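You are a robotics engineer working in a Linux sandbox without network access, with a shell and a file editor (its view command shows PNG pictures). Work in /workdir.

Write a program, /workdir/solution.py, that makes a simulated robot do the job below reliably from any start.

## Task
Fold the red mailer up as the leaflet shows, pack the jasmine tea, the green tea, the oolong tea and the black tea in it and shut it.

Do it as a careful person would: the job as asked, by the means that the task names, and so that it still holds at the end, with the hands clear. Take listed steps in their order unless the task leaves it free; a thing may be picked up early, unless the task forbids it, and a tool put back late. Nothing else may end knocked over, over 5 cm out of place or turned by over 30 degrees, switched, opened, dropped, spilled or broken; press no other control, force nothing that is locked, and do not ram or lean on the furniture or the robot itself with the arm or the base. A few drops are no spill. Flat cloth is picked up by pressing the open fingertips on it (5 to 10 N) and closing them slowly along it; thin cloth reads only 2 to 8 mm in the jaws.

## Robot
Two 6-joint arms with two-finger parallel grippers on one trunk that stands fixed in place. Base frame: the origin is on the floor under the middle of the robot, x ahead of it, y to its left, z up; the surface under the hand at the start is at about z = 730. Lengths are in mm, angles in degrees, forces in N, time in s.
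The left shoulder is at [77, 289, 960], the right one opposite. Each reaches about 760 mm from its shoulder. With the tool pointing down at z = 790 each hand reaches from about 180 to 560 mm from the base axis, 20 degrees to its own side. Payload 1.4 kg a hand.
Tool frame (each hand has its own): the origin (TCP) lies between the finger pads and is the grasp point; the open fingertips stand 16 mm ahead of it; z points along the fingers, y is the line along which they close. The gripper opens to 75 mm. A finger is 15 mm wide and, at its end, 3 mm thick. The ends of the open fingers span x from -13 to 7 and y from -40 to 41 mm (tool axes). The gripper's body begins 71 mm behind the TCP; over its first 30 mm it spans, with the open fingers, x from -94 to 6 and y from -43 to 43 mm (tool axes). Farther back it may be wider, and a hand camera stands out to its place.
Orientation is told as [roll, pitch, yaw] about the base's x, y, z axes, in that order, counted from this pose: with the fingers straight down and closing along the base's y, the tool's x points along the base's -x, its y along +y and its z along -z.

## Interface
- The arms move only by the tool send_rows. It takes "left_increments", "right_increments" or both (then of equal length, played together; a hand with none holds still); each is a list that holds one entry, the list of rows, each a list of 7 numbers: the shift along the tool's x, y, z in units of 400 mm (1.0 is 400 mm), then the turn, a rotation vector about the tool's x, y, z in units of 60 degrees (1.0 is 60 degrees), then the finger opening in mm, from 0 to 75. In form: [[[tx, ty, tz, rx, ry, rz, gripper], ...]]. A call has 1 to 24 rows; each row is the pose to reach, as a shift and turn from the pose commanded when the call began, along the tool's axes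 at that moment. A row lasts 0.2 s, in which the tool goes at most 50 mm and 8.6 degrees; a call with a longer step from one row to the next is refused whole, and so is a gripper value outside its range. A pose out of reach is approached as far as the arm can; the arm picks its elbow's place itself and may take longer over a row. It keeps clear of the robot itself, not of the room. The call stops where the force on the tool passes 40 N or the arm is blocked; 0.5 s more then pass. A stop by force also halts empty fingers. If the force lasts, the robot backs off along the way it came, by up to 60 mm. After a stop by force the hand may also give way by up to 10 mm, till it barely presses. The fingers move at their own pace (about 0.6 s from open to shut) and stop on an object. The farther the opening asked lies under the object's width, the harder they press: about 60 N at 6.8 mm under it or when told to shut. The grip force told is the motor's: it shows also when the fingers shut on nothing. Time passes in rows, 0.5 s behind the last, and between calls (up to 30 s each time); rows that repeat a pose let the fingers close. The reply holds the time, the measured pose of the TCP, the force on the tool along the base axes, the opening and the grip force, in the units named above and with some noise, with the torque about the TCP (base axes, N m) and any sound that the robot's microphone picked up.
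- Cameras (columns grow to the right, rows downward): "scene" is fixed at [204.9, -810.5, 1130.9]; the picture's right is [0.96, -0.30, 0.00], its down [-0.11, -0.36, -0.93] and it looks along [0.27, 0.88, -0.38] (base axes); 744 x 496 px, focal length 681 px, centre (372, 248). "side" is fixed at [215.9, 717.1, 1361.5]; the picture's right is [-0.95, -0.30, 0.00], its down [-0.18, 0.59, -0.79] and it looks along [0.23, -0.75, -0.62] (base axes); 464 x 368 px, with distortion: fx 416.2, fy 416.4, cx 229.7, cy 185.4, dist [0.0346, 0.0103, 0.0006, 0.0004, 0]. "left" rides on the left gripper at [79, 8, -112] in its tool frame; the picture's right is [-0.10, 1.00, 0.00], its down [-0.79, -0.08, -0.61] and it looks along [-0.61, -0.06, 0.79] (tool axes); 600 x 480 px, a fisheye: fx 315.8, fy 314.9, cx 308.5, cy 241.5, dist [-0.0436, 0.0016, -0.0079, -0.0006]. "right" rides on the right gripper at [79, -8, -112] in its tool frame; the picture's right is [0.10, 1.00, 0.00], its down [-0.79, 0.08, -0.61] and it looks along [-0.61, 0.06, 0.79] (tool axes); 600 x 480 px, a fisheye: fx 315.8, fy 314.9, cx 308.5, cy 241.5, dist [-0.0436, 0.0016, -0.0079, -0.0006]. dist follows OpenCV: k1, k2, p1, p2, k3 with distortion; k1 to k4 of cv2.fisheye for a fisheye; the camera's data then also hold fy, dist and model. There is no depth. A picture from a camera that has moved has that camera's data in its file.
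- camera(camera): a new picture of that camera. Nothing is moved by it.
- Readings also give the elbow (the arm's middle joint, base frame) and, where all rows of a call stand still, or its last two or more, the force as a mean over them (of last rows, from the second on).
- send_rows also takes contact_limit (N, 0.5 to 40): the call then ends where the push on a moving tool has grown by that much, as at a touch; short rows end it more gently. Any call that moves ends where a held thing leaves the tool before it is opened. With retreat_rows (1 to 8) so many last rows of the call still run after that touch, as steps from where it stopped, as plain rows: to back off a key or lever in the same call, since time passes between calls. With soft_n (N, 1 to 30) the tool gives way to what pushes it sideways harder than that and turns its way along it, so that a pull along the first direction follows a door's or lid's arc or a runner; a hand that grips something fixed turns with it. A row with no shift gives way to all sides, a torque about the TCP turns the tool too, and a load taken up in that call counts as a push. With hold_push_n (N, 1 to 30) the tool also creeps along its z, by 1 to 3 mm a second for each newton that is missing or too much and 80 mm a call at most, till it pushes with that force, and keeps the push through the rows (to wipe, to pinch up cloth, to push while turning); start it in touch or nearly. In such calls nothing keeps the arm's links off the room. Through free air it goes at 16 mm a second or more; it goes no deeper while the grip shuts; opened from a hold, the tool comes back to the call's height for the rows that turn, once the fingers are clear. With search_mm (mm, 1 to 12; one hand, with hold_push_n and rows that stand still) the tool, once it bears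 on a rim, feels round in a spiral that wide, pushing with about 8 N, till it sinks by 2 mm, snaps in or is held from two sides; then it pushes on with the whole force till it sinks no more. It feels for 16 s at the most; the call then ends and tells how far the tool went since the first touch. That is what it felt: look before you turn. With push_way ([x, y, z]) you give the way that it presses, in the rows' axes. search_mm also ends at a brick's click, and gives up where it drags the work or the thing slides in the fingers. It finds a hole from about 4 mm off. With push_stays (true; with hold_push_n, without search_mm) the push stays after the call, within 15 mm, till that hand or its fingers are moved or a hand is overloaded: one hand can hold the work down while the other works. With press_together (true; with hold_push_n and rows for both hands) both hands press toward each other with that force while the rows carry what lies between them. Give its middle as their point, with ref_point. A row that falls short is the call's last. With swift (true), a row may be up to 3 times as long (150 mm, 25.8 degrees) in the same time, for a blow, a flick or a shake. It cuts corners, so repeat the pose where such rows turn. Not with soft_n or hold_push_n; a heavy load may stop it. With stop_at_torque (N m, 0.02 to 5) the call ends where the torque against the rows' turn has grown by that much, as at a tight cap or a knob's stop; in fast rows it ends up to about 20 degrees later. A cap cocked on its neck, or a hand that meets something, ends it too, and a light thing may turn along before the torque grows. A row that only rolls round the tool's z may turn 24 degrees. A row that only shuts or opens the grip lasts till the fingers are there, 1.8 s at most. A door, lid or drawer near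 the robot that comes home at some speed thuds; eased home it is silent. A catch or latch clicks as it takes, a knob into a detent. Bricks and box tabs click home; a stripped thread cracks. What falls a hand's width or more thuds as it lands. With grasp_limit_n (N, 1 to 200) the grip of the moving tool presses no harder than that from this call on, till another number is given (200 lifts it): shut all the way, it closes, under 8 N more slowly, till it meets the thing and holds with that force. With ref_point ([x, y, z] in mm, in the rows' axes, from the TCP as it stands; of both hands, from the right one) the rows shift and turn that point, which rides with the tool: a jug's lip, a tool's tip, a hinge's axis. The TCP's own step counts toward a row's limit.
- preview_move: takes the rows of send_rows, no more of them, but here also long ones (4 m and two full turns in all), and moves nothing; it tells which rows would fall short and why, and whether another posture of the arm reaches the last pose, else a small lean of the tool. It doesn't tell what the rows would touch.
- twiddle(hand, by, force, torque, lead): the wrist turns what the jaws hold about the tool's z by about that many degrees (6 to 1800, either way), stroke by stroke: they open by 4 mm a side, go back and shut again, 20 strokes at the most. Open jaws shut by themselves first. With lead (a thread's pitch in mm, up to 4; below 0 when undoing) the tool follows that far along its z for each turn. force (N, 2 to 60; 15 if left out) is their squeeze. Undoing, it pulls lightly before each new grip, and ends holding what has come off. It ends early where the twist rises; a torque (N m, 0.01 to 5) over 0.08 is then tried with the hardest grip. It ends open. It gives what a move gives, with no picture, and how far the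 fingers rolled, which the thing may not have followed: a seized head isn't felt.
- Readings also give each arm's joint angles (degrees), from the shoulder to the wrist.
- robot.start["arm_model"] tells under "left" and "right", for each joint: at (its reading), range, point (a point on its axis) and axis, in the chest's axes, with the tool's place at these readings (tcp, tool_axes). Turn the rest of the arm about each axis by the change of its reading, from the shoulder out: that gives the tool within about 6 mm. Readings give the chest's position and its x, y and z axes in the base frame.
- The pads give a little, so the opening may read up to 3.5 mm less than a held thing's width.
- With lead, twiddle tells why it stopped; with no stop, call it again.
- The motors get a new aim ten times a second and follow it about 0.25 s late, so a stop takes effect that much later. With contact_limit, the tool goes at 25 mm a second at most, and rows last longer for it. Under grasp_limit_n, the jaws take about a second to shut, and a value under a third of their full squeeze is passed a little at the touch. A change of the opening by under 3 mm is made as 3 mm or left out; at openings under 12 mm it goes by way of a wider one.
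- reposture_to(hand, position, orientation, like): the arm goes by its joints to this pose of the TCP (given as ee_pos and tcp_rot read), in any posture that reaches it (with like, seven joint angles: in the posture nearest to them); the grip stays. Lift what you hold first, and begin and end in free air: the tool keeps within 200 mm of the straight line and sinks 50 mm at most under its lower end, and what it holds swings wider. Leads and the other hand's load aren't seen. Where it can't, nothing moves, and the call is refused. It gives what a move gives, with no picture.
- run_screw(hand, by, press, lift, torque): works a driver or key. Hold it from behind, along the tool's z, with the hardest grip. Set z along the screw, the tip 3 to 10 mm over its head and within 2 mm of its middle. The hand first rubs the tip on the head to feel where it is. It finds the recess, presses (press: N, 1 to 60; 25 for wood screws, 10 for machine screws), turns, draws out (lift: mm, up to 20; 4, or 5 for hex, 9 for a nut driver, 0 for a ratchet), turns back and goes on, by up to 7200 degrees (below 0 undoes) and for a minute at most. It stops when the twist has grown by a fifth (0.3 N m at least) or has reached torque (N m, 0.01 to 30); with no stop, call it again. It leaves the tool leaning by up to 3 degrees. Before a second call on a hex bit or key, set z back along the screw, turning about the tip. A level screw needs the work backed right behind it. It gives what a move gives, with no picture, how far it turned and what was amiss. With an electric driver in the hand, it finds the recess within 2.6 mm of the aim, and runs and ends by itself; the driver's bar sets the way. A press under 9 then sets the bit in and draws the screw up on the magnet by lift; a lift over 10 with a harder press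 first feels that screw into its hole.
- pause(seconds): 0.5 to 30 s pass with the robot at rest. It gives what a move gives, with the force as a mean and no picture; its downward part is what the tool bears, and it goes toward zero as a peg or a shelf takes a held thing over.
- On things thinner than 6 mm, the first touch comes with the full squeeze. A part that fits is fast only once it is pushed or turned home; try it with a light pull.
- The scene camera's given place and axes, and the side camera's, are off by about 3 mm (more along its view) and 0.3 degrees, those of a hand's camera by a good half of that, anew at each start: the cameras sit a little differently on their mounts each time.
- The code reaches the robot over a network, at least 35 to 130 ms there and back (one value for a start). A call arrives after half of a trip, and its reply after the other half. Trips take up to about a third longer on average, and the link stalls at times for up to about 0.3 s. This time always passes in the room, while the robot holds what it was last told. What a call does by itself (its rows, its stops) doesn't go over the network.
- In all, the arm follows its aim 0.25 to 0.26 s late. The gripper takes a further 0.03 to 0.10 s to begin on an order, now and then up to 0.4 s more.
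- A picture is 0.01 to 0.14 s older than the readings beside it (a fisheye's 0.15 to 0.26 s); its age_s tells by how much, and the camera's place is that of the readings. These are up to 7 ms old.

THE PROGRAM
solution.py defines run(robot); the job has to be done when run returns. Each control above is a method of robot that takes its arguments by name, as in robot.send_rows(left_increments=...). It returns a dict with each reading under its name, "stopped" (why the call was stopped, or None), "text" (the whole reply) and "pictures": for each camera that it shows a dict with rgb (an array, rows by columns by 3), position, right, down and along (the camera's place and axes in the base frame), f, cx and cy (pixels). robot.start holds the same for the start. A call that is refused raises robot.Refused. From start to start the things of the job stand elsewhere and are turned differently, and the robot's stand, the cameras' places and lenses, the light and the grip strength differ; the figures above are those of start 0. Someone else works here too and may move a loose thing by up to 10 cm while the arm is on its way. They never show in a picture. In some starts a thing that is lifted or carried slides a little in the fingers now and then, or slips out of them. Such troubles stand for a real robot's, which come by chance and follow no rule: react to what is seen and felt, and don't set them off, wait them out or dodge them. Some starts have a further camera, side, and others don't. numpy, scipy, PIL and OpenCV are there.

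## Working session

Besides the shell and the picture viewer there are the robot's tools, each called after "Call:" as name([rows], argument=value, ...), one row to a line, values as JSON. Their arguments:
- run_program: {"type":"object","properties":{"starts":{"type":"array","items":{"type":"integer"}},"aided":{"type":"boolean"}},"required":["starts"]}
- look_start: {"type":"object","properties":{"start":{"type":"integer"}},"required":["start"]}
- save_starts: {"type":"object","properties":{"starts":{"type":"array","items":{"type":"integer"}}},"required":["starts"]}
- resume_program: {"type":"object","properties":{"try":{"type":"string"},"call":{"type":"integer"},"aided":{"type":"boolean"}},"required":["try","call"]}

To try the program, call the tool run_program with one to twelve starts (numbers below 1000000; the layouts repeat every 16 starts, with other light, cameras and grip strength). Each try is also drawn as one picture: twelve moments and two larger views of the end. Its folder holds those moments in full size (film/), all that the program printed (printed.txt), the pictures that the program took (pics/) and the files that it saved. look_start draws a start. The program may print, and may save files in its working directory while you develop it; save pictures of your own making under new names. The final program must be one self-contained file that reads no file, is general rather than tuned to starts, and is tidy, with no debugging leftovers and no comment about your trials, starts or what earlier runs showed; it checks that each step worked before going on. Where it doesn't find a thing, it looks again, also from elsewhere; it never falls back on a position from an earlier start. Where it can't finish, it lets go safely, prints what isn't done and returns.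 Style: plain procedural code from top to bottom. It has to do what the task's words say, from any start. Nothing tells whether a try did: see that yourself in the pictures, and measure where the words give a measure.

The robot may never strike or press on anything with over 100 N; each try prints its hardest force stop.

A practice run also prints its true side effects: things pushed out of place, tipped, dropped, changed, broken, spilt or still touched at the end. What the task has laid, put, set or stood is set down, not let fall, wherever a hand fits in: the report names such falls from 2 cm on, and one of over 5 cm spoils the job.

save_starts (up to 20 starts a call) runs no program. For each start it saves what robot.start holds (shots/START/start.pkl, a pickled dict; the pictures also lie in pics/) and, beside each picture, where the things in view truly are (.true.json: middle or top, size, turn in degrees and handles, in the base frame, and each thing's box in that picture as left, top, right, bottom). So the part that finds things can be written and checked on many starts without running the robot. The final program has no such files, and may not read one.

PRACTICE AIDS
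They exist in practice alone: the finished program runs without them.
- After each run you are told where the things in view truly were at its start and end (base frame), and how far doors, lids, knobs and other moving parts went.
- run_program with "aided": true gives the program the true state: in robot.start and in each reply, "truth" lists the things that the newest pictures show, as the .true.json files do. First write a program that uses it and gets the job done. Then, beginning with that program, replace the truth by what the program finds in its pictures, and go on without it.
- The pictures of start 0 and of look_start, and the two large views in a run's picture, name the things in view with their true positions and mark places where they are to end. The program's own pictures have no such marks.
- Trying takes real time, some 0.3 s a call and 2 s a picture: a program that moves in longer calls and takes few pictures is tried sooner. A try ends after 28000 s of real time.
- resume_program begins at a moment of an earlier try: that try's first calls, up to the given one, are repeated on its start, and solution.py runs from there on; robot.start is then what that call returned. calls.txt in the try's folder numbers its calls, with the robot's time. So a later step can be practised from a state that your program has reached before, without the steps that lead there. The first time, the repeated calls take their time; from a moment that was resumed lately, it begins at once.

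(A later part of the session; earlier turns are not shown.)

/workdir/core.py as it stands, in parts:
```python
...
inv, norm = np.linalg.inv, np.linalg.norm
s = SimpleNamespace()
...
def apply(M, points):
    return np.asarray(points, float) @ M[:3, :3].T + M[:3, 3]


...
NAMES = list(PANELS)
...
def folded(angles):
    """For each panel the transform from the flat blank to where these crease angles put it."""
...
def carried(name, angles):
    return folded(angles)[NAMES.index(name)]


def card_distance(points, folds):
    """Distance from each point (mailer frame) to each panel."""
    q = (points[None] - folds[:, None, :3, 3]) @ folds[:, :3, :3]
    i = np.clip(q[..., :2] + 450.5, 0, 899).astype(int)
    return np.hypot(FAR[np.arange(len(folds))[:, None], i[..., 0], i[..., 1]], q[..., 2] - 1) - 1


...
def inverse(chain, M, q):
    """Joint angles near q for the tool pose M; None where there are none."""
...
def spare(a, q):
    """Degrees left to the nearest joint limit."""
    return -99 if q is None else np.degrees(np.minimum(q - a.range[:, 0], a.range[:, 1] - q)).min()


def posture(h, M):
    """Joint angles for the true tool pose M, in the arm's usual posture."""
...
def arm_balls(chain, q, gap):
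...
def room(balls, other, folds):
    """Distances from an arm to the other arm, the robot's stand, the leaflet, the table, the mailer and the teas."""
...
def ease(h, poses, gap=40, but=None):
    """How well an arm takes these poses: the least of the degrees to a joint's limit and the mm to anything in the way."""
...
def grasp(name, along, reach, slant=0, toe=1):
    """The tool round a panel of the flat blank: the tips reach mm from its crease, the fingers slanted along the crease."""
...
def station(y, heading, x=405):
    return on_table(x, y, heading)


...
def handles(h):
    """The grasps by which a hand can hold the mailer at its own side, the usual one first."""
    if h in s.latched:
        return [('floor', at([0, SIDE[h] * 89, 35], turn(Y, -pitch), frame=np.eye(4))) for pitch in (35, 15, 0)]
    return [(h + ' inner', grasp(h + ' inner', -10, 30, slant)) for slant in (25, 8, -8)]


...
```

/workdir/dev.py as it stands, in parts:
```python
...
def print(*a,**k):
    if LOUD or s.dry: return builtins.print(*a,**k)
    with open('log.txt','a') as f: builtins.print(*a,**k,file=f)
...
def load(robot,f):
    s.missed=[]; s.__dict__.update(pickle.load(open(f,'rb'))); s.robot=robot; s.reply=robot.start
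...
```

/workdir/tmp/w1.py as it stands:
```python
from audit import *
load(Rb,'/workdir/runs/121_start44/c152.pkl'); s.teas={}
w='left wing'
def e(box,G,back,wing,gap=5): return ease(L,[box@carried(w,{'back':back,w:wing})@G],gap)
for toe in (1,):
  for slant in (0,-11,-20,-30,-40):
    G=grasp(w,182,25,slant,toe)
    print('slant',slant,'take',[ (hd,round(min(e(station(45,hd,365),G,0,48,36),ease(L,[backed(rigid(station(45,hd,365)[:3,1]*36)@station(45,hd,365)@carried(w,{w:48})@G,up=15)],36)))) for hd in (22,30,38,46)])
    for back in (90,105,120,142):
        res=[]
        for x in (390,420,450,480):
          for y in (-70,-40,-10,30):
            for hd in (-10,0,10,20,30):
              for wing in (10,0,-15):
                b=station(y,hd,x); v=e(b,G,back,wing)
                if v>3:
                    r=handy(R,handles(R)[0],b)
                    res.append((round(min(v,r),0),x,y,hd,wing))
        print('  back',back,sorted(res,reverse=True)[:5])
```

```bash
cd /workdir; cat src/d_see.py
```

```text
# ---------------------------------------------------------------- seeing

def lens(picture, slope):
    """Distance from the picture's centre, in focal lengths, of a ray at this angle from the axis."""
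    k = picture.get('dist')
    if picture.get('model') == 'fisheye':
        t = slope ** 2
        return slope * (1 + t * (k[0] + t * (k[1] + t * (k[2] + t * k[3]))))
    r = np.tan(np.minimum(slope, 1.2))
    return r if k is None else r * (1 + r ** 2 * (k[0] + r ** 2 * (k[1] + r ** 2 * k[4])))


def project(picture, camera, points):
    q = (points - camera[:3, 3]) @ camera[:3, :3]
    r = np.hypot(q[..., 0], q[..., 1]) + 1e-9
    scale = lens(picture, np.minimum(np.arctan2(r, q[..., 2]), 1.5)) / r
    return q[..., :2] * scale[..., None] * [picture['f'], picture.get('fy', picture['f'])] + [picture['cx'], picture['cy']]


def sample(image, pixels, outside=0):
    pixels = np.clip(pixels, -50, 2000).astype(np.float32)
    return cv2.remap(image, pixels[..., 0], pixels[..., 1], cv2.INTER_LINEAR, borderValue=outside)


def in_view(picture, pixels):
    height, width = picture['rgb'].shape[:2]
    inside = (pixels > 6).all(-1) & (pixels < [width - 7, height - 7]).all(-1)
    return inside & ((norm(pixels - [picture['cx'], picture['cy']], axis=-1) < 290) | (picture.get('model') != 'fisheye'))


def hidden(eye, points, balls, margin):
    """Which of the points the balls hide from the eye."""
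    ray = points - eye
    length = norm(ray, axis=1)[:, None]
    centre = balls[:, :3] - eye
    along = ray / length @ centre.T
    near = norm(centre, axis=1)
    size = balls[:, 3] * 1.3 + margin + near * .02
    return ((near > size + 25) & (along > 0) & (along < length + balls[:, 3]) & (near ** 2 - along ** 2 < size ** 2)).any(1)


def snap(name, picture=None):
    """A picture with its camera's true pose, its redness, and the balls of the arms that may hide things."""
    picture = picture or call('camera', camera=name)['pictures'][name]
    rgb = picture['rgb'].astype(np.float32)
    red, green = rgb[..., 0], rgb[..., 1]
    camera = tool(name) @ s.arm[name].mount if name in HANDS else s.fixed[name]
    return SimpleNamespace(name=name, picture=picture, camera=camera, rgb=rgb, strength=red - 1.2 * green,
                           red=np.clip(((red - green) / (red + green + 8) - .2) / .22, 0, 1),
                           balls=np.vstack([part(h) for h in HANDS for part in (balls_now, upper_arm)]))


def runs(eye, rays, folds, panels):
    """How far each ray runs (in lengths of itself) till it meets each of these panels; all in the mailer's frame."""
    origin = (eye - folds[panels, None, :3, 3]) @ folds[panels, :3, :3]
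    way = rays @ folds[panels, :3, :3]
    run = (1 - origin[..., 2]) / np.where(np.abs(way[..., 2]) < 1e-9, 1e-9, way[..., 2])
    i, j = (np.clip(origin[..., k] + way[..., k] * run + 450.5, 0, 899).astype(int) for k in (0, 1))
    return np.where((LABEL[i, j] == panels[:, None]) & (run > 0), run, np.inf)


def cast(eye, rays, folds):
    return runs(eye, rays, folds, np.arange(len(folds))).min(0)


def fan(view, box, radius):
    """Rays of a view, some 6 mm apart at the mailer: their origin, direction, redness and colour."""
    picture, eye = view.picture, view.camera[:3, 3]
    middle = apply(box, [20, 0, 50]) - eye
    step = int(np.clip(6.5 * picture['f'] / norm(middle), 3, 9))
    rows, columns = (i[step // 2::step, step // 2::step].ravel() for i in np.indices(view.red.shape))
    offset = (np.c_[columns, rows] - [picture['cx'], picture['cy']]) / [picture['f'], picture.get('fy', picture['f'])]
    off, slopes = norm(offset, axis=1) + 1e-9, np.linspace(0, 1.2, 60)
    slope = np.interp(off, lens(picture, slopes), slopes)
    rays = np.c_[offset * (np.sin(slope) / off)[:, None], np.cos(slope)] @ view.camera[:3, :3].T
    red = view.red[rows, columns]
    keep = in_view(picture, np.c_[columns, rows]) & (norm(np.cross(rays, middle), axis=1) < radius)
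    keep[keep] = (red[keep] > .8) | ~hidden(eye, eye + rays[keep] * (norm(middle) + 100), view.balls, 2)
    colour = np.log(cv2.GaussianBlur(view.rgb, (0, 0), 1)[rows, columns, 0] + 12)
    return np.c_[np.tile(eye, (len(rays), 1)), rays, red, colour][keep]


def scan_mailer(views, box, angles, unsure, span):
    """A coarse search far and wide for the place and crease angles that make the panels cover the red, each in an even shade."""
    fans = [fan(v, box, 290 + span) for v in views]
    data = np.vstack(fans)
    red, shade, every = data[:, 6], data[:, 7], np.arange(len(NAMES))
    source = np.repeat(np.arange(len(views)) * len(NAMES), [len(f) for f in fans])

    def cost(panel, depth):
        on = np.isfinite(depth)
        group, weight, here = (source + panel)[on], red[on], shade[on]
        trust = weight
        for _ in range(2):
            mean = np.bincount(group, trust * here) / (np.bincount(group, trust) + 1e-9)
            odd = 1 - np.exp(-((here - mean[group]) / .16) ** 2)
            trust = weight * (1.02 - odd)
        return red[~on].sum() + (1 - weight + .5 * weight * odd).sum()

    def hits(place, folds, panels):
        run = runs(apply(inv(place), data[:, :3]), data[:, 3:6] @ place[:3, :3], folds, panels)
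        return panels[run.argmin(0)], run.min(0)

    def best_place(starts, steps):
        folds = folded(bent)

        def placed(M):
            return cost(*hits(M, folds, every)) + min(60, np.sum(np.divide(apart(box, M), (5, 2)) ** 2) * 3), M

        least, place = min(map(placed, starts), key=lambda pair: pair[0])
        for step in steps:
            moves = [rigid(g * step * d) for d in (X, Y) for g in (-1, 1)] + [rigid(0, turn(Z, g * step / 3)) for g in (-1, 1)]
            for _ in range(8):
                value, M = min((placed(place @ move) for move in moves), key=lambda pair: pair[0])
                if value >= least:
                    break
                least, place = value, M
        return place

    bent, shifts = dict(angles), np.arange(-span, span + 1, 40)
    place = best_place([box @ rigid([x, y, 0], turn(Z, yaw)) for x in shifts for y in shifts for yaw in shifts[::3] / 5], (24, 12, 4))
    for name in [*sorted(unsure, key=unsure.get, reverse=True), *(n for n in unsure if unsure[n] > 3)]:
        moving = np.array([k for k, n in enumerate(NAMES) if name in lineage(n)])
        panel, depth = hits(place, folded(bent), np.setdiff1d(every, moving))
        sizes = (4, 8, 13, *range(20, 200, 9)) if unsure[name] > 3 else range(14, 200, 12)
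        low, high = -50 if 'ear' in name else -30 if 'wing' in name else -8, 150 if 'inner' in name else 125 if name == 'front' else 106
        changes = np.array([0] + [g * k for k in sizes for g in (-1, 1) if low < angles.get(name, 0) + g * k < high])
        costs = []
        for change in changes:
            own, near = hits(place, folded({**bent, name: angles.get(name, 0) + change}), moving)
            costs.append(cost(np.where(near < depth, own, panel), np.minimum(near, depth)))
        best = np.argmin(costs + np.minimum((changes / unsure[name]) ** 2 * 2, 120 / unsure[name]))
        bent[name] = angles.get(name, 0) + changes[best]
    return best_place([place], (12, 4)), bent


def rim_in(folds, panel, points):
    return np.einsum('nij,nj->ni', folds[panel, :3, :3], points) + folds[panel, :3, 3]


def visible_rims(view, camera, box, folds):
    """The rim points that this view should show, as outlines against the background or as cut edges before other card."""
    local = inv(box) @ camera
    eye, axes = local[:3, 3], folds[RIM_PANEL, :3, :3]
    place = rim_in(folds, RIM_PANEL, RIM_POINT)
    ray = place - eye
    depth = norm(ray, axis=1)[:, None]
    outward = np.einsum('nij,nj->ni', axes, RIM_NORMAL)
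    across = np.cross(ray, np.cross(outward, axes[:, :, 2]))
    across /= norm(across, axis=1)[:, None] + 1e-9
    across *= np.where((across * outward).sum(1) < 0, -1, 1)[:, None] * depth / view.picture['f']
    facing = -(ray * axes[:, :, 2]).sum(1) / depth[:, 0]
    behind = np.minimum(cast(eye, ray + 4 * across, folds), cast(eye, ray + 8 * across, folds))
    seen = (cast(eye, ray, folds) > 1 - 3 / depth[:, 0]) & in_view(view.picture, project(view.picture, local, place))
    seen &= ~hidden(camera[:3, 3], apply(box, place), view.balls, 2)
    outline = seen & np.isinf(behind) & np.isfinite(cast(eye, ray - 4 * across, folds))
    ridge = seen & ~outline & RIM_CUT & (behind > 1 + 8 / depth[:, 0]) & (-(ray * outward).sum(1) > .4 * depth[:, 0])
    ridge &= depth[:, 0] < 1.1 * view.picture['f']
    k = np.flatnonzero(outline | ridge)
    points = RIM_POINT[k] + (np.sign(facing[k]) * outline[k])[:, None] * Z
    pixels = project(view.picture, local, rim_in(folds, RIM_PANEL[k], points))
    along = project(view.picture, local, place[k] + np.cross(outward, axes[:, :, 2])[k]) - project(view.picture, local, place[k])
    normal = along[:, ::-1] * [1, -1] / (norm(along, axis=1)[:, None] + 1e-9)
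    normal *= np.sign(((project(view.picture, local, place[k] + across[k]) - project(view.picture, local, place[k])) * normal).sum(1))[:, None]
    return SimpleNamespace(panel=RIM_PANEL[k], points=points, pixels=pixels, normal=normal, ridge=ridge[k],
                           spacing=np.minimum(1, norm(along, axis=1)))


def match_rims(view, rims, reach):
    """Search up to reach pixels across each rim for where it really is."""
    steps = np.arange(-reach - 3, reach + 3.1, .5)
    across = rims.pixels[:, None] + rims.normal[:, None] * steps[None, :, None]
    red, strength = sample(view.red, across), sample(view.strength, across)
    inside, outside = strength[:, :-12], strength[:, 12:]
    drop = (strength[:, 4:-8] - strength[:, 8:-4]) / (np.abs(inside) + 10) * red[:, :-12] * (1 - np.minimum(red[:, 10:-2], red[:, 12:]))
    dip = (np.minimum(inside, outside) - strength[:, 6:-6]) / (np.abs(inside + outside) / 2 + 10) * red[:, :-12] * red[:, 12:]
    score = np.where(rims.ridge[:, None], dip, drop)
    best = (score * np.exp(-.5 * (steps[6:-6] / reach) ** 2)).argmax(1)
    rows = np.arange(len(best))
    near = np.clip(best[:, None] + np.arange(-2, 3), 0, score.shape[1] - 1)
    weight = np.maximum(score[rows[:, None], near], 0) ** 2 + 1e-9
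    rims.found = score[rows, best] > .14
    rims.target = rims.pixels + rims.normal * ((steps[6:-6][near] * weight).sum(1) / weight.sum(1))[:, None]


def fit_mailer(views, box, angles, place_sd, angle_sd, camera_sd, reaches):
    """Fit the mailer's place, the named crease angles and a small error of each camera to the rims in the pictures."""
    names = list(angle_sd)
    sd = np.r_[place_sd, [angle_sd[n] for n in names], np.tile(np.repeat(camera_sd, 3) * np.repeat([1, np.pi / 180], 3), len(views))]
    shared = 3 + len(names)

    def state(x):
        x = x * sd
        return (rigid([x[0], x[1], 0]) @ box @ rigid([0, 0, 0], turn(Z, x[2])),
                {**angles, **{n: angles.get(n, 0) + d for n, d in zip(names, x[3:])}},
                [v.camera @ twist(x[shared + 6 * i:shared + 6 * i + 6]) for i, v in enumerate(views)])

    def misses(x):
        place, bent, cameras = state(x)
        folds = folded(bent)
        return np.concatenate([((project(v.picture, inv(place) @ c, rim_in(folds, r.panel, r.points)) - r.target) * r.normal).sum(1)
                               for v, c, r in zip(views, cameras, rims)])

    x = np.zeros(len(sd))
    for reach in reaches:
        place, bent, cameras = state(x)
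        rims = [visible_rims(v, c, place, folded(bent)) for v, c in zip(views, cameras)]
        scale = np.concatenate([np.full(len(r.panel), reach if v.name in HANDS else max(3, reach / 2)) for v, r in zip(views, rims)])
        if len(scale) < 10:
            return SimpleNamespace(box=box, angles=angles, cameras=cameras, quality=0, count=0, cov=np.diag(sd ** 2), sd=angle_sd, agree={})
        for v, r in zip(views, rims):
            r.found, r.target = np.zeros(0, bool), np.zeros((0, 2))
            if len(r.panel):
                match_rims(v, r, reach if v.name in HANDS else max(3, reach // 2))
        found, spacing, panel = (np.concatenate([getattr(r, key) for r in rims]) for key in ('found', 'spacing', 'panel'))
        e = misses(x)
        J = np.stack([(misses(x + d) - e) / 1e-3 for d in np.eye(len(x)) * 1e-3], 1)
        change = np.zeros(len(x))
        for _ in range(6):
            left = e + J @ change
            weight = found * spacing / ((scale / 3) ** 2 + left ** 2) / 2
            H = J.T @ (J * weight[:, None]) + np.eye(len(x))
            change = -np.linalg.solve(H, J.T @ (weight * e) + x)
        x = x + change
    place, bent, cameras = state(x)
    good = found & (np.abs(misses(x)) < 2)
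    cov = inv(H) * np.outer(sd, sd)
    return SimpleNamespace(box=place, angles=bent, cameras=cameras, quality=good.mean(), count=good.sum(), cov=cov,
                           sd={n: cov[3 + i, 3 + i] ** .5 for i, n in enumerate(names)},
                           agree={n: (good[panel == k].sum(), (panel == k).sum()) for k, n in enumerate(NAMES)})


def top_view(view, image, corner, shape, step):
    """An image of a view laid out on a level grid that begins at corner; NaN where the view does not show it."""
    grid = corner + step * np.stack([*np.indices(shape), np.zeros(shape)], -1)
    pixels = project(view.picture, view.camera, grid)
    out = sample(image, pixels)
    coarse = grid[::3, ::3]
    covered = hidden(view.camera[:3, 3], coarse.reshape(-1, 3), view.balls, 4).reshape(coarse.shape[:2])
    out[~in_view(view.picture, pixels) | covered.repeat(3, 0).repeat(3, 1)[:shape[0], :shape[1]]] = np.nan
    return out


def find_blank(views):
    """The place of the flat blank that explains most of the red in the views, and the share of it that is seen."""
    votes = np.array([top_view(v, v.red * 2 - 1, (0, -720, s.table), (240, 360), 4) for v in views])
    votes = (np.nansum(votes, 0) / np.maximum(1, np.isfinite(votes).sum(0))).astype(np.float32)
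    shape = (LABEL < 255) - .7 * ((LABEL == 255) & (FAR.min(0) < 24))
    best = (-1, None)
    for angle in range(0, 360, 4):
        offsets = np.stack(np.meshgrid(*[np.arange(-80, 81.) * 4] * 2, indexing='ij'), -1) @ turn(Z, angle)[:2, :2]
        i = np.clip(offsets + 450.5, 0, 899).astype(int)
        score = cv2.filter2D(votes, -1, shape[i[..., 0], i[..., 1]].astype(np.float32), borderType=cv2.BORDER_CONSTANT)[45:165]
        row, column = np.unravel_index(score.argmax(), score.shape)
        if score.max() > best[0]:
            best = (score.max(), on_table((row + 45) * 4, column * 4 - 720, angle))
    return best[1], best[0] * 16 / np.abs(shape).sum()


def tint(rgb):
    """Red and blue against green, and brightness, as logarithms."""
    r, g, b = np.moveaxis(np.log(rgb + 6), -1, 0)
    return np.stack([r - g, b - g, g], -1)


def tea_likeness(view, name):
    """For each pixel, how much it looks like the top of that tea, how much like the table, and 1.
    The black tea is told from a deep shadow by its light print."""
    rgb = cv2.GaussianBlur(view.rgb, (0, 0), .8)
    plain = colour = tint(rgb)
    wood = top_view(view, colour, (250, -320, s.table), (55, 100), 8).reshape(-1, 3)
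    wood = wood[(wood[:, 0] - wood[:, 1] > .2) & (wood[:, 0] > 0) & (wood[:, 0] < .45) & (wood[:, 2] > 3.9)]
    wood = np.median(wood, 0) if len(wood) > 30 else (.17, -.31, 4.8)

    def like(image, mean, spread):
        return np.exp(-.5 * (((np.maximum(image - wood, -1.3) - mean) / spread) ** 2).sum(-1))

    printed = 1
    if name == 'black tea':
        size = int(5 * view.picture['f'] / (view.camera[2, 3] - s.table)) + 1
        plain = tint(cv2.morphologyEx(rgb, cv2.MORPH_OPEN, np.ones((size, size))))
        printed = np.clip(cv2.GaussianBlur(colour[..., 2] - plain[..., 2], (0, 0), size * .6) / .06, .15, 1)
    tea = like(plain, *TEA_TINT[name])
    ground = np.minimum(1, 2 * like(colour, (.03, -.04, -.15), (.06, .09, .55)))
    return np.dstack([printed * tea / (tea + like(plain, *TABLE_TINT) + .04), ground, np.ones_like(tea)]).astype(np.float32)


def match_tea(name, views, middle, span, step, yaws):
    """The best place for a tea within span of middle (a point under it), and how well it fits there, from 0 to 1:
    its top is to look like the tea, and a ring round it like something else, outside the box like the table."""
    pad, half = int(90 / step), np.array(span) // step
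    corner = middle + [*(-(pad + half) * step), TEA[2]]
    maps = [cv2.split(np.nan_to_num(top_view(v, tea_likeness(v, name), corner, 2 * (pad + half) + 1, step))) for v in views]
    best = (-9, None)
    for yaw in yaws:
        outline = (TEA[:2] / 2 * [(1, 1), (-1, 1), (-1, -1), (1, -1)]) @ turn(Z, yaw)[:2, :2].T
        sums = 0
        for view, (tea, ground, seen) in zip(views, maps):
            toward = view.camera[:3, 3] - middle
            top, whole = np.zeros((2, 2 * pad + 1, 2 * pad + 1), np.uint8)
            for mask, points in ((top, outline), (whole, np.vstack([outline, outline + toward[:2] * TEA[2] / toward[2]]))):
                cv2.fillConvexPoly(mask, cv2.convexHull(np.int32((points[:, ::-1] / step + pad) * 16)), 1, shift=4)
            ring = (cv2.distanceTransform(1 - whole, cv2.DIST_L2, 3) * step < 13) & (whole == 0)
            sums = sums + np.array([cv2.matchTemplate(image, np.float32(mask / mask.sum()), cv2.TM_CCORR)
                                    for image, mask in ((tea, top), (seen, top), (tea, ring), (ground, ring), (seen, ring))])
        on_top, top_seen, in_ring, ground, ring_seen = sums
        score = on_top / (top_seen + .15) - in_ring / (ring_seen + .05)
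        if not in_box(rigid(middle)):
            score *= np.minimum(1, .3 + 1.1 * ground / (ring_seen + .1))
        i = np.unravel_index(score.argmax(), score.shape)
        if score[i] > best[0]:
            best = (score[i], rigid(middle + step * np.array([*(i - half), 0]), turn(Z, yaw)))
    return best[1], best[0]


def find_tea(name, views, middle, span):
    place, _ = match_tea(name, views, np.array(middle, float), span, 4, range(0, 180, 15))
    return match_tea(name, views, place[:3, 3], (12, 12), 1, heading(place) + np.arange(-16, 17, 2))


def sight(name):
    """Measure where a camera is over the flat blank, for the calibration."""
    view = snap(name)
    known = sum(seen[0] == name for seen in s.sightings) > 1 or name not in HANDS
    fit = fit_mailer([view], s.box, {}, (.01, .01, .01), {}, (10, 4), (16, 10, 6, 4, 3) if known else (44, 36, 28, 20, 14, 10, 6, 4, 3))
    if fit.quality < .7 or fit.count < 70:
        return False
    noise = np.diag(np.repeat([.6, .003], 3) ** 2) + fit.cov[3:, 3:]
    s.sightings.append((name, s.arm[name].q if name in HANDS else camera_pose(view.picture), inv(s.box) @ fit.cameras[0],
                        inv(np.linalg.cholesky(noise))))
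    return True


def calibrate():
    """Joint offsets, base and camera mount of each arm, the fixed cameras and the blank's place, from all sightings."""
    sd = np.r_[[.035] * 6, [2] * 3, [.007] * 3, [1.5] * 3, [.003] * 3]

    def model(h, x):
        a, x = s.arm[h], x * sd
        foot = rigid(a.read.points[0])
        return corrected(a.read, x[:6], foot @ twist(x[6:12]) @ inv(foot)), a.told_mount @ twist(x[12:])

    def place(x):
        return rigid(x[36:39]) @ s.box @ rigid([0, 0, 0], turn(Z, x[39]))

    def errors(x):
        models = {L: model(L, x[:18]), R: model(R, x[18:36])}
        out = [x[:36], x[36:] / 20]
        for name, where, seen, whiten in s.sightings:
            told = forward(models[name][0], where)[0] @ models[name][1] if name in HANDS else where
            D = inv(place(x) @ seen) @ told
            e = np.r_[D[:3, 3], rotvec(D)]
            out.append(whiten @ e if name in HANDS else e / [4, 4, 8, .007, .007, .007])
        return np.concatenate(out)

    x = least_squares(errors, np.zeros(40), loss='soft_l1', f_scale=2, ftol=1e-4).x
    s.box = place(x)
    s.table = s.box[2, 3]
    for h, part in zip(HANDS, (x[:18], x[18:36])):
        a = s.arm[h]
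        a.true, a.mount = model(h, part)
        a.aim = forward(a.true, a.aim_q)[0]
    for name, _, seen, _ in s.sightings:
        if name not in HANDS:
            s.fixed[name] = s.box @ seen
    return np.abs(errors(x)[40:]).max()
```

```bash
cd /workdir/tmp; cat audit.py; cat a6.py; python w1.py; grep -A25 '## raise_back' ../runs/121_start41/log.txt | head -40
```

```text
"dry audit of reach margins: audit.py step [step...]"
import sys,glob,re; sys.path.insert(0,'/workdir')
import dev
from dev import *
s.dry=True
class Rb: start={}
worst={}; shift=[np.eye(4)]; tag=['']
def site():
    st=[f for f in traceback.extract_stack() if f.filename.endswith('core.py') and f.name not in('send','follow','go','travel','play','push','lead','approach','plan','within_limits')]
    return ' '.join(f'{f.name}:{f.lineno}' for f in st[-3:])
def send(plans,**kw):
    for h,rows in plans.items():
        a=s.arm[h]; w=worst.setdefault((site(),h),dict(marg=(99,''),j3=(999,''),stand=(999,''),arm=(999,'')))
        other=balls_now(OTHER[h])
        for r in rows:
            b=arm_balls(a.true,r.q,r.gap); t=arm_balls(a.read,r.told,r.gap)
            d=np.degrees(np.minimum(r.q-a.range[:,0],a.range[:,1]-r.q))
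            for k,v,x in (('marg',d.min(),' j%d'%(d.argmin()+1)),('j3',np.degrees(min(r.q[2],r.told[2])),''),('arm',ball_gap(b,other),''),('stand',(np.hypot(np.maximum(t[:,0]-170,0),np.maximum(t[:,2]-850,0))-t[:,3]).min(),'')): w[k]=min(w[k],(round(v),tag[0]+x))
        a.q=a.motors=r.q; a.gap=r.gap
core.send=send
def rest(h):
    a=s.arm[h]; a.command=forward(a.read,a.motors)[0]; a.aim,a.aim_q,a.force,a.way=tool(h),a.q,np.zeros(3),np.zeros(6)
core.rest=rest
core.opening=lambda h: (50 if 'wrench' in site() else 7.5) if s.arm[h].gap<1 else s.arm[h].gap
core.require=lambda *a: None
pending=[True]
_swing=core.swing
def swing(hands,angles,box=None,**k):
    _swing(hands,angles,box,**k)
    if box is not None: pending[0]=True
core.swing=swing
def survey(*a,**k):
    if pending[0] and not any(s.arm[h].holds for h in HANDS if False):
        D=shift[0]; s.box=rigid(D[:3,3])@s.box@rigid(0,D[:3,:3]); pending[0]=False
    return SimpleNamespace(moved=False)
core.survey=survey
def bear(h,poses):
    follow(h,poses,hold=0); rest(h); s.heard+=1
core.bear=bear; core.flatten=lambda h: None
def fold(h,name,along,radius,table,enough):
    if bend(name)<enough: core.sweep(h,name,along,radius,table); survey()
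core.fold=fold
def audit(name,runs,edit=None,P=((0,0,0),(10,0,0),(-10,0,0),(0,10,0),(0,-10,0),(0,0,4),(0,0,-4),(7,0,-3),(7,0,3))):
    for d in runs:
        m=re.search(r'## %s.* call (\d+)'%name,open(d+'/log.txt').read())
        if not m: continue
        for p in P:
            load(Rb,f'{d}/c{m[1]}.pkl'); s.box=s.box@rigid([0,0,0]); shift[0]=rigid([p[0],p[1],0],turn(Z,p[2])); pending[0]=name in('fold_last_wing','shut'); tag[0]=d[-2:]+str(p).replace(' ','')
            if edit: edit()
            try: getattr(core,name)(*([L] if name=='shut' else []))
            except Trouble as e:
                st=[f for f in traceback.extract_tb(sys.exc_info()[2]) if f.filename.endswith('core.py')]
                print('  FAIL',tag[0],e,' '.join(f'{f.name}:{f.lineno}' for f in st[:3]))
def report():
    for (k,h),w in worst.items():
        bad={n:v for n,v in w.items() if v[0]<dict(marg=5,j3=40,stand=5,arm=12)[n]}
        if bad: print(k,h[0],*(f'{n}={v[0]} {v[1]}' for n,v in bad.items()))
    worst.clear()
if __name__=='__main__':
    for name in sys.argv[1:]:
        print('==',name); audit(name,['/workdir/runs/116_start%d'%k for k in (16,21,26)]); report()
from audit import *
import audit as A
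def rep(stand=24,marg=8,j3=50):
    for (k,h),w in worst.items():
        bad={n:v for n,v in w.items() if v[0]<dict(marg=marg,j3=j3,stand=stand,arm=14)[n]}
        if bad: print('  ',k,h[0],*(f'{n}={v[0]} {v[1]}' for n,v in bad.items()))
    worst.clear()
if __name__=='__main__':
  runs=['/workdir/runs/117_start34']
  for n in sys.argv[1:]:
    print(n); audit(n,runs,P=((0,0,0),)); rep()
slant 0 take [(22, 46), (30, 47), (38, 49), (46, 37)]
  back 90 [(np.float64(13.0), 480, -70, 0, 10), (np.float64(12.0), 480, -40, 0, 10), (np.float64(10.0), 480, -10, 0, 10), (np.float64(10.0), 480, -70, 10, 0), (np.float64(9.0), 480, -40, 10, 0)]
  back 105 [(np.float64(15.0), 480, -70, 20, -15), (np.float64(14.0), 450, -70, 20, -15), (np.float64(12.0), 480, 30, 30, -15), (np.float64(12.0), 450, -40, 20, -15), (np.float64(11.0), 480, -40, 20, -15)]
  back 120 [(16, 480, -40, 20, -15), (16, 480, -70, 20, -15), (16, 450, -40, 20, -15), (np.float64(14.0), 450, -70, 20, -15), (np.float64(14.0), 420, -10, 20, -15)]
  back 142 [(np.float64(16.0), 480, 30, 20, -15), (np.float64(16.0), 480, -10, 20, -15), (16, 480, -70, 10, -15), (16, 450, 30, 20, -15), (16, 450, -70, 10, -15)]
slant -11 take [(22, 36), (30, 44), (38, 44), (46, 45)]
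  back 90 [(16, 480, 30, 30, 10), (16, 480, 30, 30, 0), (16, 480, 30, 20, 10), (16, 480, 30, 20, 0), (16, 480, 30, 10, 10)]
  back 105 [(16, 480, 30, 30, -15), (16, 480, 30, 20, 0), (16, 480, 30, 10, 10), (16, 480, -10, 30, -15), (16, 480, -10, 20, 0)]
  back 120 [(16, 480, 30, 30, -15), (16, 480, 30, 20, -15), (np.float64(16.0), 480, 30, 10, 0), (16, 480, -10, 30, -15), (16, 480, -10, 20, -15)]
  back 142 [(16, 480, 30, 20, -15), (16, 480, -10, 20, -15), (16, 480, -10, 10, -15), (16, 480, -40, 20, -15), (16, 480, -40, 10, -15)]
slant -20 take [(22, 12), (30, 37), (38, 41), (46, 41)]
  back 90 [(16, 480, 30, 30, 10), (16, 480, 30, 30, 0), (16, 480, 30, 30, -15), (16, 480, 30, 20, 10), (16, 480, 30, 20, 0)]
  back 105 [(16, 480, 30, 30, 10), (16, 480, 30, 30, 0), (16, 480, 30, 30, -15), (16, 480, 30, 20, 10), (16, 480, 30, 20, 0)]
  back 120 [(16, 480, 30, 30, -15), (16, 480, 30, 20, 0), (16, 480, 30, 20, -15), (16, 480, 30, 10, 10), (16, 480, 30, 10, 0)]
  back 142 [(16, 480, 30, 20, -15), (16, 480, 30, 10, -15), (16, 480, 30, 0, 0), (16, 480, -10, 20, -15), (16, 480, -10, 10, -15)]
slant -30 take [(22, -99), (30, 10), (38, 31), (46, 38)]
  back 90 [(16, 480, 30, 30, 10), (16, 480, 30, 30, 0), (16, 480, 30, 30, -15), (16, 480, 30, 20, 10), (16, 480, 30, 20, 0)]
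  back 105 [(16, 480, 30, 30, 10), (16, 480, 30, 30, 0), (16, 480, 30, 30, -15), (16, 480, 30, 20, 10), (16, 480, 30, 20, 0)]
  back 120 [(16, 480, 30, 30, 0), (16, 480, 30, 30, -15), (16, 480, 30, 20, 10), (16, 480, 30, 20, 0), (16, 480, 30, 20, -15)]
  back 142 [(16, 480, 30, 20, -15), (16, 480, 30, 10, -15), (16, 480, 30, 0, 0), (16, 480, 30, -10, 10), (16, 480, -10, 30, -15)]
slant -40 take [(22, -99), (30, -99), (38, 9), (46, 26)]
  back 90 [(16, 480, 30, 30, 10), (16, 480, 30, 30, 0), (16, 480, 30, 30, -15), (16, 480, 30, 20, 10), (16, 480, 30, 20, 0)]
  back 105 [(16, 480, 30, 30, 10), (16, 480, 30, 30, 0), (16, 480, 30, 30, -15), (16, 480, 30, 20, 10), (16, 480, 30, 20, 0)]
  back 120 [(16, 480, 30, 30, 10), (16, 480, 30, 30, 0), (16, 480, 30, 30, -15), (16, 480, 30, 20, 10), (16, 480, 30, 20, 0)]
  back 142 [(16, 480, 30, 30, -15), (16, 480, 30, 20, -15), (16, 480, 30, 10, -15), (16, 480, 30, 0, 0), (16, 480, 30, 0, -15)]
## raise_back call 155 t 230.5 real 333
swung r [   0.6 -166.9   23.1] g 1.8 33.8 F [-5.4, -0.5, 3.9]  T 375 50 21  li=57 front=1 ri=58
  sv 161 off [ 2. -1.] 0.1 moved 7 1 q 0.98 0s 
top l [182.4  80.6  -0.3] g 45.1 11.9 F [-4.2, 4.2, 19.8]  T 375 50 21  ri=58 lw=47
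top l [182.8  79.   -0.9] g 43.8 12.7 F [-2.5, 2.9, 21.0]  T 374 50 21  ri=58 lw=66
  sv 181 off [ 2. -2.] 0.5 moved 1 0 q 0.99 0s lw 31/30
  sv 185 off [ 1. -2.] 0.3 moved 1 0 q 0.99 0s 
took l [180.9  98.1  19.3] g 1.8 33.8 F [-2.7, -1.2, 3.2]  T 374 50 21 1 ri=57 lw=47
swung l [156.8 106.2  69.7] g 1.8 33.0 F [5.8, 1.7, -3.1]  T 368 49 23 3 ri=59 back=15 lw=28 lid=14
swung l [ 95.6 107.  116.9] g 1.8 34.2 F [4.6, 0.6, -3.6]  T 367 49 23 1 li=57 ri=58 lw=7 lid=11
swung l [ 98.7 107.9 116.3] g 1.8 34.2 F [-3.2, 1.7, 3.1]  T 396 -11 22 1 li=57 ri=59 lw=9 lid=9
  ! 197 stopped in row 9 (left hand): the held thing left the tool; the commanded pose is now the measured one
regripped l [101.5  98.3 118.3] g 1.5 54.8 F [-4.8, 5.3, 1.2]  T 404 -10 19 6 li=57 ri=60 rfe=1 rt=1 ro=2 lw=8 lid=9
swung l [ 22.1  97.5 123.8] g 1.5 54.7 F [4.5, 1.7, 1.5]  T 404 -11 19 8 li=57 ri=61 rfe=1 rt=2 ro=3 rbe=-3 lw=9
swung l [-34.3 100.7  84.4] g 1.5 55.0 F [1.3, 2.5, 5.6]  T 397 -15 22 7 li=57 lo=-2 ri=59 ro=7 rbe=-9 lw=6
swung l [ 88.5 100.9 116. ] g 1.5 55.0 F [-7.8, 1.3, 0.0]  T 405 -12 19 5 li=57 lbe=-1 ri=61 rfe=1 ro=2 rbe=-1 lw=-3 lid=1
  sv 209 off [ 4. -2.] 0.4 moved 7 1 q 0.93 1s back 67/15? lid 3/1 lw 13/12
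## raise_front call 209 t 308.5 real 473
swung r [  -1.  -173.1   23.7] g 1.8 32.9 F [4.2, -1.9, 2.0]  T 417 34 10  front=1 ri=58 back=68 rfe=1 rbe=-1 lw=12 lid=1
  sv 216 off [ 3. -1.] -0.3 moved 4 0 q 0.95 1s 
top l [-49.4  48.5  -0.1] g 62.5 5.9 F [-3.5, 1.2, 21.8]  T 417 34 10  li=56 front=31 ri=58 rfe=1 rbe=-1
top l [-54.   47.6  -0.3] g 54.1 7.6 F [-2.8, -0.7, 19.1]  T 419 35 9  li=56 front=48 ri=58 rfe=1 rbe=-1
top l [-52.4  45.8   0.2] g 51.3 5.5 F [-2.0, -0.1, 21.0]  T 420 35 9  li=56 front=59 ri=59 rfe=1 rbe=-1
  sv 242 off [ 4. -2.] 0.4 moved 5 0 q 0.73 1s front 23/27
over l [-20.7  42.6  24.9] g 35.4 1.5 F [-10.0, 2.8, 9.5]  T 425 36 7  lfe=-6 front=142 lbe=-1 ri=59 back=63 rfe=-6 rbe=-1
  sv 256 off [ 2. -1.] 0.2 moved 1 1 q 0.68 4s front 81/76
```

```bash
cd /workdir/tmp; cat > w2.py <<'E'
from audit import *
import itertools
load(Rb,'/workdir/runs/121_start44/c152.pkl'); s.teas={}; s.far=640
w='left wing'; s.angles={'left inner':58,'right inner':58}
keep=[k for k,n in enumerate(NAMES) if n not in('left wing','lid')]
def chk(box,G,path):
    s.box=box; a=s.arm[L]; q=None; out=dict(marg=99,j3=99,stand=99,table=99,mailer=99,arm=99,leaf=99)
    Mr=box@carried('right inner',s.angles)@handles(R)[0][1]; qr=posture(R,Mr)
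    if spare(s.arm[R],qr)<0: return None
    other=arm_balls(s.arm[R].true,qr,2); out['R']=ease(R,[Mr],2)
    for back,wing in path:
        ang={**s.angles,'back':back,w:wing}; M=box@carried(w,ang)@G
        q=posture(L,M) if q is None else inverse(a.true,M,q)
        if spare(a,q)<0: return None
        b=arm_balls(a.true,q,2); r=room(b,other,folded(ang)); 
        d=(card_distance(apply(inv(box),b[:,:3]),folded(ang))-b[:,3])[keep].min()
        for k,v in (('marg',spare(a,q)),('j3',np.degrees(q[2])-38),('stand',r['stand']),('table',r['table']),('mailer',d),('arm',r['arm']),('leaf',r['leaflet'])): out[k]=min(out[k],v)
    return out
for slant in (-11,-16,-20):
    G=grasp(w,182,25,slant); res=[]
    for x,y,hd,w1,w2 in itertools.product((420,440,460,480),(-40,-10,20),(10,16,22),(0,-12),(0,-8,-16)):
        o=chk(station(y,hd,x),G,[(70,w1),(95,w1*.65+w2*.35),(120,w1*.3+w2*.7),(142,w2)])
        if o: res.append((round(min(o.values())),x,y,hd,w1,w2,{k:round(v) for k,v in o.items() if v<25}))
    print(slant)
    for x in (420,440,460,480):
        for r in sorted([r for r in res if r[1]==x],key=lambda r:-r[0])[:3]: print('  ',r)
E
python w2.py
```

```text
-11
   (13, 420, -40, 10, 0, -16, {'marg': 13})
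   (13, 420, -40, 16, 0, -16, {'marg': 13})
   (13, 420, -10, 16, 0, -16, {'marg': 13})
   (17, 440, -40, 16, 0, -16, {'marg': 17})
   (14, 440, -10, 16, 0, -16, {'marg': 14})
   (13, 440, -40, 10, 0, -16, {'marg': 13})
   (17, 460, -40, 16, 0, -16, {'marg': 17})
   (15, 460, 20, 22, 0, -16, {'marg': 15})
   (14, 460, -10, 16, 0, -16, {'marg': 14})
   (18, 480, -10, 22, 0, -16, {'marg': 18})
   (17, 480, -40, 16, 0, -16, {'marg': 17})
   (16, 480, -40, 22, 0, -16, {'marg': 16})
-16
   (15, 420, -40, 10, 0, -16, {'marg': 15})
   (14, 420, -40, 16, 0, -16, {'marg': 14})
   (13, 420, -10, 10, 0, -16, {'marg': 13})
   (18, 440, -40, 16, 0, -16, {'marg': 18})
   (16, 440, -10, 16, 0, -16, {'marg': 16})
   (15, 440, -40, 10, 0, -16, {'marg': 15})
   (19, 460, -40, 16, 0, -16, {'marg': 19})
   (16, 460, -40, 22, 0, -16, {'marg': 16})
   (16, 460, -10, 16, 0, -16, {'marg': 16})
   (20, 480, -40, 22, 0, -16, {'marg': 20})
   (20, 480, -10, 22, 0, -16, {'marg': 20})
   (19, 480, -40, 16, 0, -16, {'marg': 19})
-20
   (17, 420, -40, 10, 0, -16, {'marg': 17})
   (15, 420, -10, 10, 0, -16, {'marg': 15})
   (15, 420, 20, 10, 0, -16, {'marg': 15})
   (18, 440, -40, 10, 0, -16, {'marg': 18})
   (18, 440, -40, 16, 0, -16, {'marg': 18})
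   (17, 440, -10, 10, 0, -16, {'marg': 17})
   (21, 460, -40, 16, 0, -16, {'marg': 21})
   (19, 460, -40, 22, 0, -16, {'marg': 19})
   (19, 460, -10, 16, 0, -16, {'marg': 19})
   (22, 480, -40, 22, 0, -16, {'marg': 22})
   (21, 480, -40, 16, 0, -16, {'marg': 21})
   (20, 480, -10, 22, 0, -16, {'marg': 20})
```

```bash
cd /workdir/runs; grep -h -B3 -A1 'TROUBLE.*blocked' 121_start*/log.txt 117_start*/log.txt | cut -c1-260
```

```text
  sv 696 off [ 6. -2.] 0.7 moved 1 1 q 0.92 0s lid -1/-0 lw 95/95
  off 697 left [-0.  -0.4 -0.6  0.1  0.9 -0.5] [7.0, -5.8, 2.3] []
  ! 697 stopped in row 24 (left hand): the arm was blocked; the commanded pose is now the measured one
TROUBLE the move ended early: stopped in row 24 (left hand): the arm was blocked; the commanded pose is now the measured one [('fold_flaps', 1882), ('fold', 1163), ('sweep', 1151), ('travel', 575), ('follow', 505), ('play', 495), ('send', 39), ('send', 445)] T
  off 702 left [-0.4 -0.5 -3.   0.9 -0.8 -0.6] [-2.9, 1.1, -2.2] []
  ! 702 stopped in row 15 (left hand): the arm was blocked; the commanded pose is now the measured one
TROUBLE the move ended early: stopped in row 15 (left hand): the arm was blocked; the commanded pose is now the measured one [('stand_clear', 1978), ('park', 984), ('travel', 575), ('follow', 505), ('play', 495), ('send', 39), ('send', 445)] T 394 8 -7  ro=90 
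  sv 720 off [ 4. -1.] -0.4 moved 4 1 q 0.88 1s lid 2/2 tuck 2/-0 lw 95/95 rw -0/-0
--
  sv 380 off [-8. -4.] 0.3 moved 0 0 q 0.87 1s 
  off 382 right [ 0.6 -1.9 -0.5 -0.3 -0.4  0.4] [-0.2, 0.2, 0.3] ['grasp_limit_n']
  ! 382 stopped in row 3 (right hand): the arm was blocked; the commanded pose is now the measured one
TROUBLE the move ended early: stopped in row 3 (right hand): the arm was blocked; the commanded pose is now the measured one [('left_wall', 1789), ('take', 1191), ('grip', 989), ('go', 515), ('follow', 505), ('play', 495), ('send', 39), ('send', 445)] T 419 36
  sv 402 off [-6. -1.] -0.7 moved 8 0 q 0.94 4s front 92/90 back 58/60 lid 1/-1 tuck 2/0 lfe 92/91 lbe 86/86 lo 0/1 li 56/56 lw 15/15 rfe 87/88 rbe 58/59 ro 1/0 ri 52/55 rw 27/27
```

```bash
cd /workdir/runs; grep -A60 '## shut' 121_start40/log.txt | cut -c1-230; echo; grep -A20 '## shut' 121_start41/log.txt | cut -c1-230
```

```text
## shut left call 775 t 1172.1 real 1854
  off 777 left [ 35.1  35.  -59.4  30.    8.9 -44.7] [-5.7, 1.8, -2.0] []
  sv 781 off [12.  1.] -0.7 moved 9 1 q 0.93 1s rw 102/89
rammed l [ 29.1  -1.9 138.3] g 54.2 0.3 F [2.3, -3.6, 0.2]  T 393 8 -7  rt=86 ri=94 back=89 rw=89 li=91 lt=88 lo=90 lw=95 tuck=142
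pinched l [ 45.4   0.8 143.4] g 31.5 1.3 F [8.9, -8.0, 2.3]  T 394 9 -7  rt=86 ri=94 back=89 rw=89 lid=2 front=90 li=91 lt=88 lw=95 tuck=145
carried [ 21.8  -0.  139.4] l [ 17.7   5.7 128.1] g 27.6 1.7 F [7.3, -6.1, -0.4]  T 389 11 -8  rt=86 back=91 rw=89 lid=13 front=90 li=91 lt=88 lo=90 lw=95 tuck=149
carried [ -1.8  -0.  121.5] l [ -2.4   5.4 119.6] g 25.6 2.4 F [5.5, -4.5, 1.0]  T 383 11 -8  rt=86 back=91 rw=89 lid=26 front=90 li=91 lt=88 lo=90 lw=95 tuck=151
carried [-17.5   0.   96.6] l [-18.8   4.9  97.3] g 25.6 1.9 F [-0.7, -0.4, 5.0]  T 383 11 -8  rt=86 back=91 rw=89 lid=47 front=90 li=91 lt=88 lo=90 lw=95 tuck=151
carried [-22.8  -0.   75.7] l [-25.7   4.2  73.4] g 28.6 5.1 F [-0.4, 0.5, 4.4]  T 383 11 -8  rt=86 back=91 rw=89 lid=68 front=90 li=91 lt=88 lo=90 lw=95 tuck=148
opened l [-25.2  -0.9  85.8] g 49.0 4.1 F [-5.2, 4.6, 4.3]  T 386 9 -8  rt=86 ri=94 back=91 rw=89 lid=60 front=90 li=91 lt=88 lw=95 tuck=126
pressed l [-4.5  0.1 84.1] g 50.0 10.8 F [-0.4, 0.4, 18.3]  T 386 9 -8  rt=86 ri=94 back=90 rw=89 lid=65 front=90 li=91 lt=88 lw=95 tuck=125
free l [-43.4   0.7 119.6] g 48.3 0.0 F [0.4, 0.2, 0.1]  T 375 10 -8  rt=86 ri=94 back=91 rw=89 lid=42 front=90 li=91 lt=88 lw=95 tuck=91
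  sv 799 off [2. 1.] -0.2 moved 26 1 q 0.94 1s lid 38/36
TROUBLE the crease of the lid stands at only 38 degrees [('shut', 1948), ('require', 1044)] T 375 10 -8  ro=90 rt=86 ri=94 rw=89 lid=36 li=91 lt=88 lo=90 lw=95 tuck=87
  sv 813 off [4. 0.] -0.2 moved 2 0 q 0.88 2s lid 38/36 tuck 87/87 lw 96/95 rw 89/89
  sv 817 off [6. 1.] -0.5 moved 2 0 q 0.94 1s 
pressed l [-17.1   1.   65.1] g 48.0 0.1 F [2.1, -1.4, 15.2]  T 375 11 -8  rt=86 ri=94 back=91 rw=89 lid=87 front=91 li=91 lt=88 lo=90 lw=95 tuck=54
free l [-43.    2.1 118.9] g 48.0 0.5 F [0.4, 0.8, -3.3]  T 374 11 -8  rt=86 ri=94 back=91 rw=89 lid=51 front=91 li=91 lt=88 lo=90 lw=95 tuck=68
  sv 825 off [ 4. -1.] -0.2 moved 4 0 q 0.90 1s lid 50/49 tuck 90/68
TROUBLE the crease of the lid stands at only 50 degrees [('shut', 1948), ('require', 1044)] T 374 11 -8  ro=90 rt=86 ri=94 rw=89 lid=49 front=91 lt=88 lo=90 lw=95 tuck=68
  sv 839 off [ 5. -1.] -0.3 moved 1 0 q 0.91 1s lid 50/49 tuck 67/68 lw 90/95 rw 95/89
  sv 843 off [ 7. -1.] -0.5 moved 2 0 q 0.94 0s 
pressed l [-19.4   0.9  65.1] g 47.9 0.1 F [1.8, -1.8, 16.3]  T 374 11 -8  ro=90 rt=86 ri=94 back=91 rw=89 lid=87 front=91 li=91 lt=88 lo=90 lw=95 tuck=53
free l [-44.1   1.2 119.2] g 48.0 0.5 F [0.6, 0.1, -3.8]  T 374 11 -8  ro=90 rt=86 ri=94 back=91 rw=89 lid=52 front=91 li=91 lt=88 lo=90 lw=95 tuck=68
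  sv 851 off [ 3. -2.] -0.0 moved 4 0 q 0.89 1s lid 53/52 tuck 90/68
TROUBLE the crease of the lid stands at only 53 degrees [('shut', 1948), ('require', 1044)] T 374 11 -8  ro=90 rt=86 ri=94 rw=89 lid=52 front=91 lt=88 lo=90 lw=95 tuck=68
  sv 865 off [ 5. -1.] -0.3 moved 2 0 q 0.90 2s lid 53/52 tuck 67/68 lw 102/95 rw 92/89
  sv 869 off [7. 0.] -0.4 moved 2 0 q 0.94 0s 
pressed l [-19.5   1.2  65.5] g 47.9 0.1 F [0.4, 0.4, 14.3]  T 374 11 -8  ro=90 rt=86 ri=94 back=91 rw=89 lid=87 front=91 li=91 lt=88 lo=90 lw=95 tuck=55
free l [-45.    2.  119.9] g 47.9 0.1 F [-0.3, 0.3, -3.2]  T 374 11 -8  ro=90 rt=86 ri=94 back=91 rw=89 lid=53 front=91 li=91 lt=88 lo=90 lw=95 tuck=68
  sv 877 off [ 3. -2.] 0.1 moved 4 1 q 0.90 1s lid 54/53 tuck 90/68
END T 374 11 -8  ro=90 rt=86 ri=94 rw=89 lid=53 front=91 lt=88 lo=90 lw=95 tuck=68
real 2027 clock 1332.7 calls 881

## shut left call 709 t 1033.3 real 1716
  off 711 left [ 14.7  25.2 -44.7  20.3   1.9 -64. ] [-3.8, 4.1, -0.8] []
  sv 715 off [4. 2.] 0.4 moved 4 0 q 0.89 0s 
rammed l [ 29.1  -1.2 141.4] g 54.1 0.1 F [-8.7, 6.6, -0.3]  T 394 6 -9  lt=87 li=93 ri=94 back=89 rt=86 ro=90 lw=94 lid=-2 rw=90 tuck=134
pinched l [ 46.8   0.3 144.2] g 33.0 1.6 F [4.9, -5.7, 1.5]  T 394 7 -9  lt=87 li=93 front=90 ri=94 back=89 rt=86 lw=94 rw=90 tuck=140
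carried [ 21.8  -0.  139.4] l [ 21.    1.3 133.7] g 27.5 1.3 F [5.9, -6.6, 1.2]  T 394 7 -9  lt=87 li=93 front=90 ri=94 back=91 rt=86 lw=94 lid=15 rw=90 tuck=142
carried [ -1.8  -0.  121.5] l [ -0.8   1.3 122.7] g 26.6 0.9 F [4.0, -5.0, 2.1]  T 393 7 -9  lt=87 li=93 front=90 ri=94 back=91 rt=86 lw=94 lid=30 rw=90 tuck=139
carried [-17.5  -0.   96.6] l [-21.3   1.5  96.4] g 26.6 1.7 F [-0.4, 1.6, 6.4]  T 392 7 -9  lt=87 li=93 front=90 ri=94 back=91 rt=86 lw=94 lid=53 rw=90 tuck=137
carried [-22.8  -0.   75.7] l [-27.9   2.   70.9] g 26.6 1.6 F [-0.5, -0.1, 4.7]  T 395 7 -9  lt=87 li=93 front=90 back=91 rfe=90 rt=86 lw=94 lid=73 rw=90 tuck=136
opened l [-33.1  -1.9  74.8] g 49.3 1.1 F [-3.7, 4.8, 1.4]  T 399 4 -9  lt=87 li=93 front=90 back=91 rfe=90 rt=86 lw=94 lid=75 rw=90 tuck=101
pressed l [-17.4   0.3  56.4] g 49.1 0.3 F [2.1, -1.1, 10.8]  T 396 6 -8  lt=87 li=93 front=89 back=91 rfe=90 rt=86 lw=94 lid=91 rw=90 tuck=92
free l [-43.8   2.5 122.7] g 49.1 0.0 F [-1.3, 0.6, -2.4]  T 396 6 -8  lt=87 li=93 lo=90 front=89 rfe=90 rt=86 lw=94 lid=91 rw=90 tuck=89
  sv 733 off [-0. -1.] 0.0 moved 3 1 q 0.91 1s lid 85/91
END T 396 6 -8  lt=87 li=93 lo=90 front=89 ri=94 rt=86 ro=90 lw=94 lid=91 rw=90 tuck=89
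real 1771 clock 1075.8 calls 735
```

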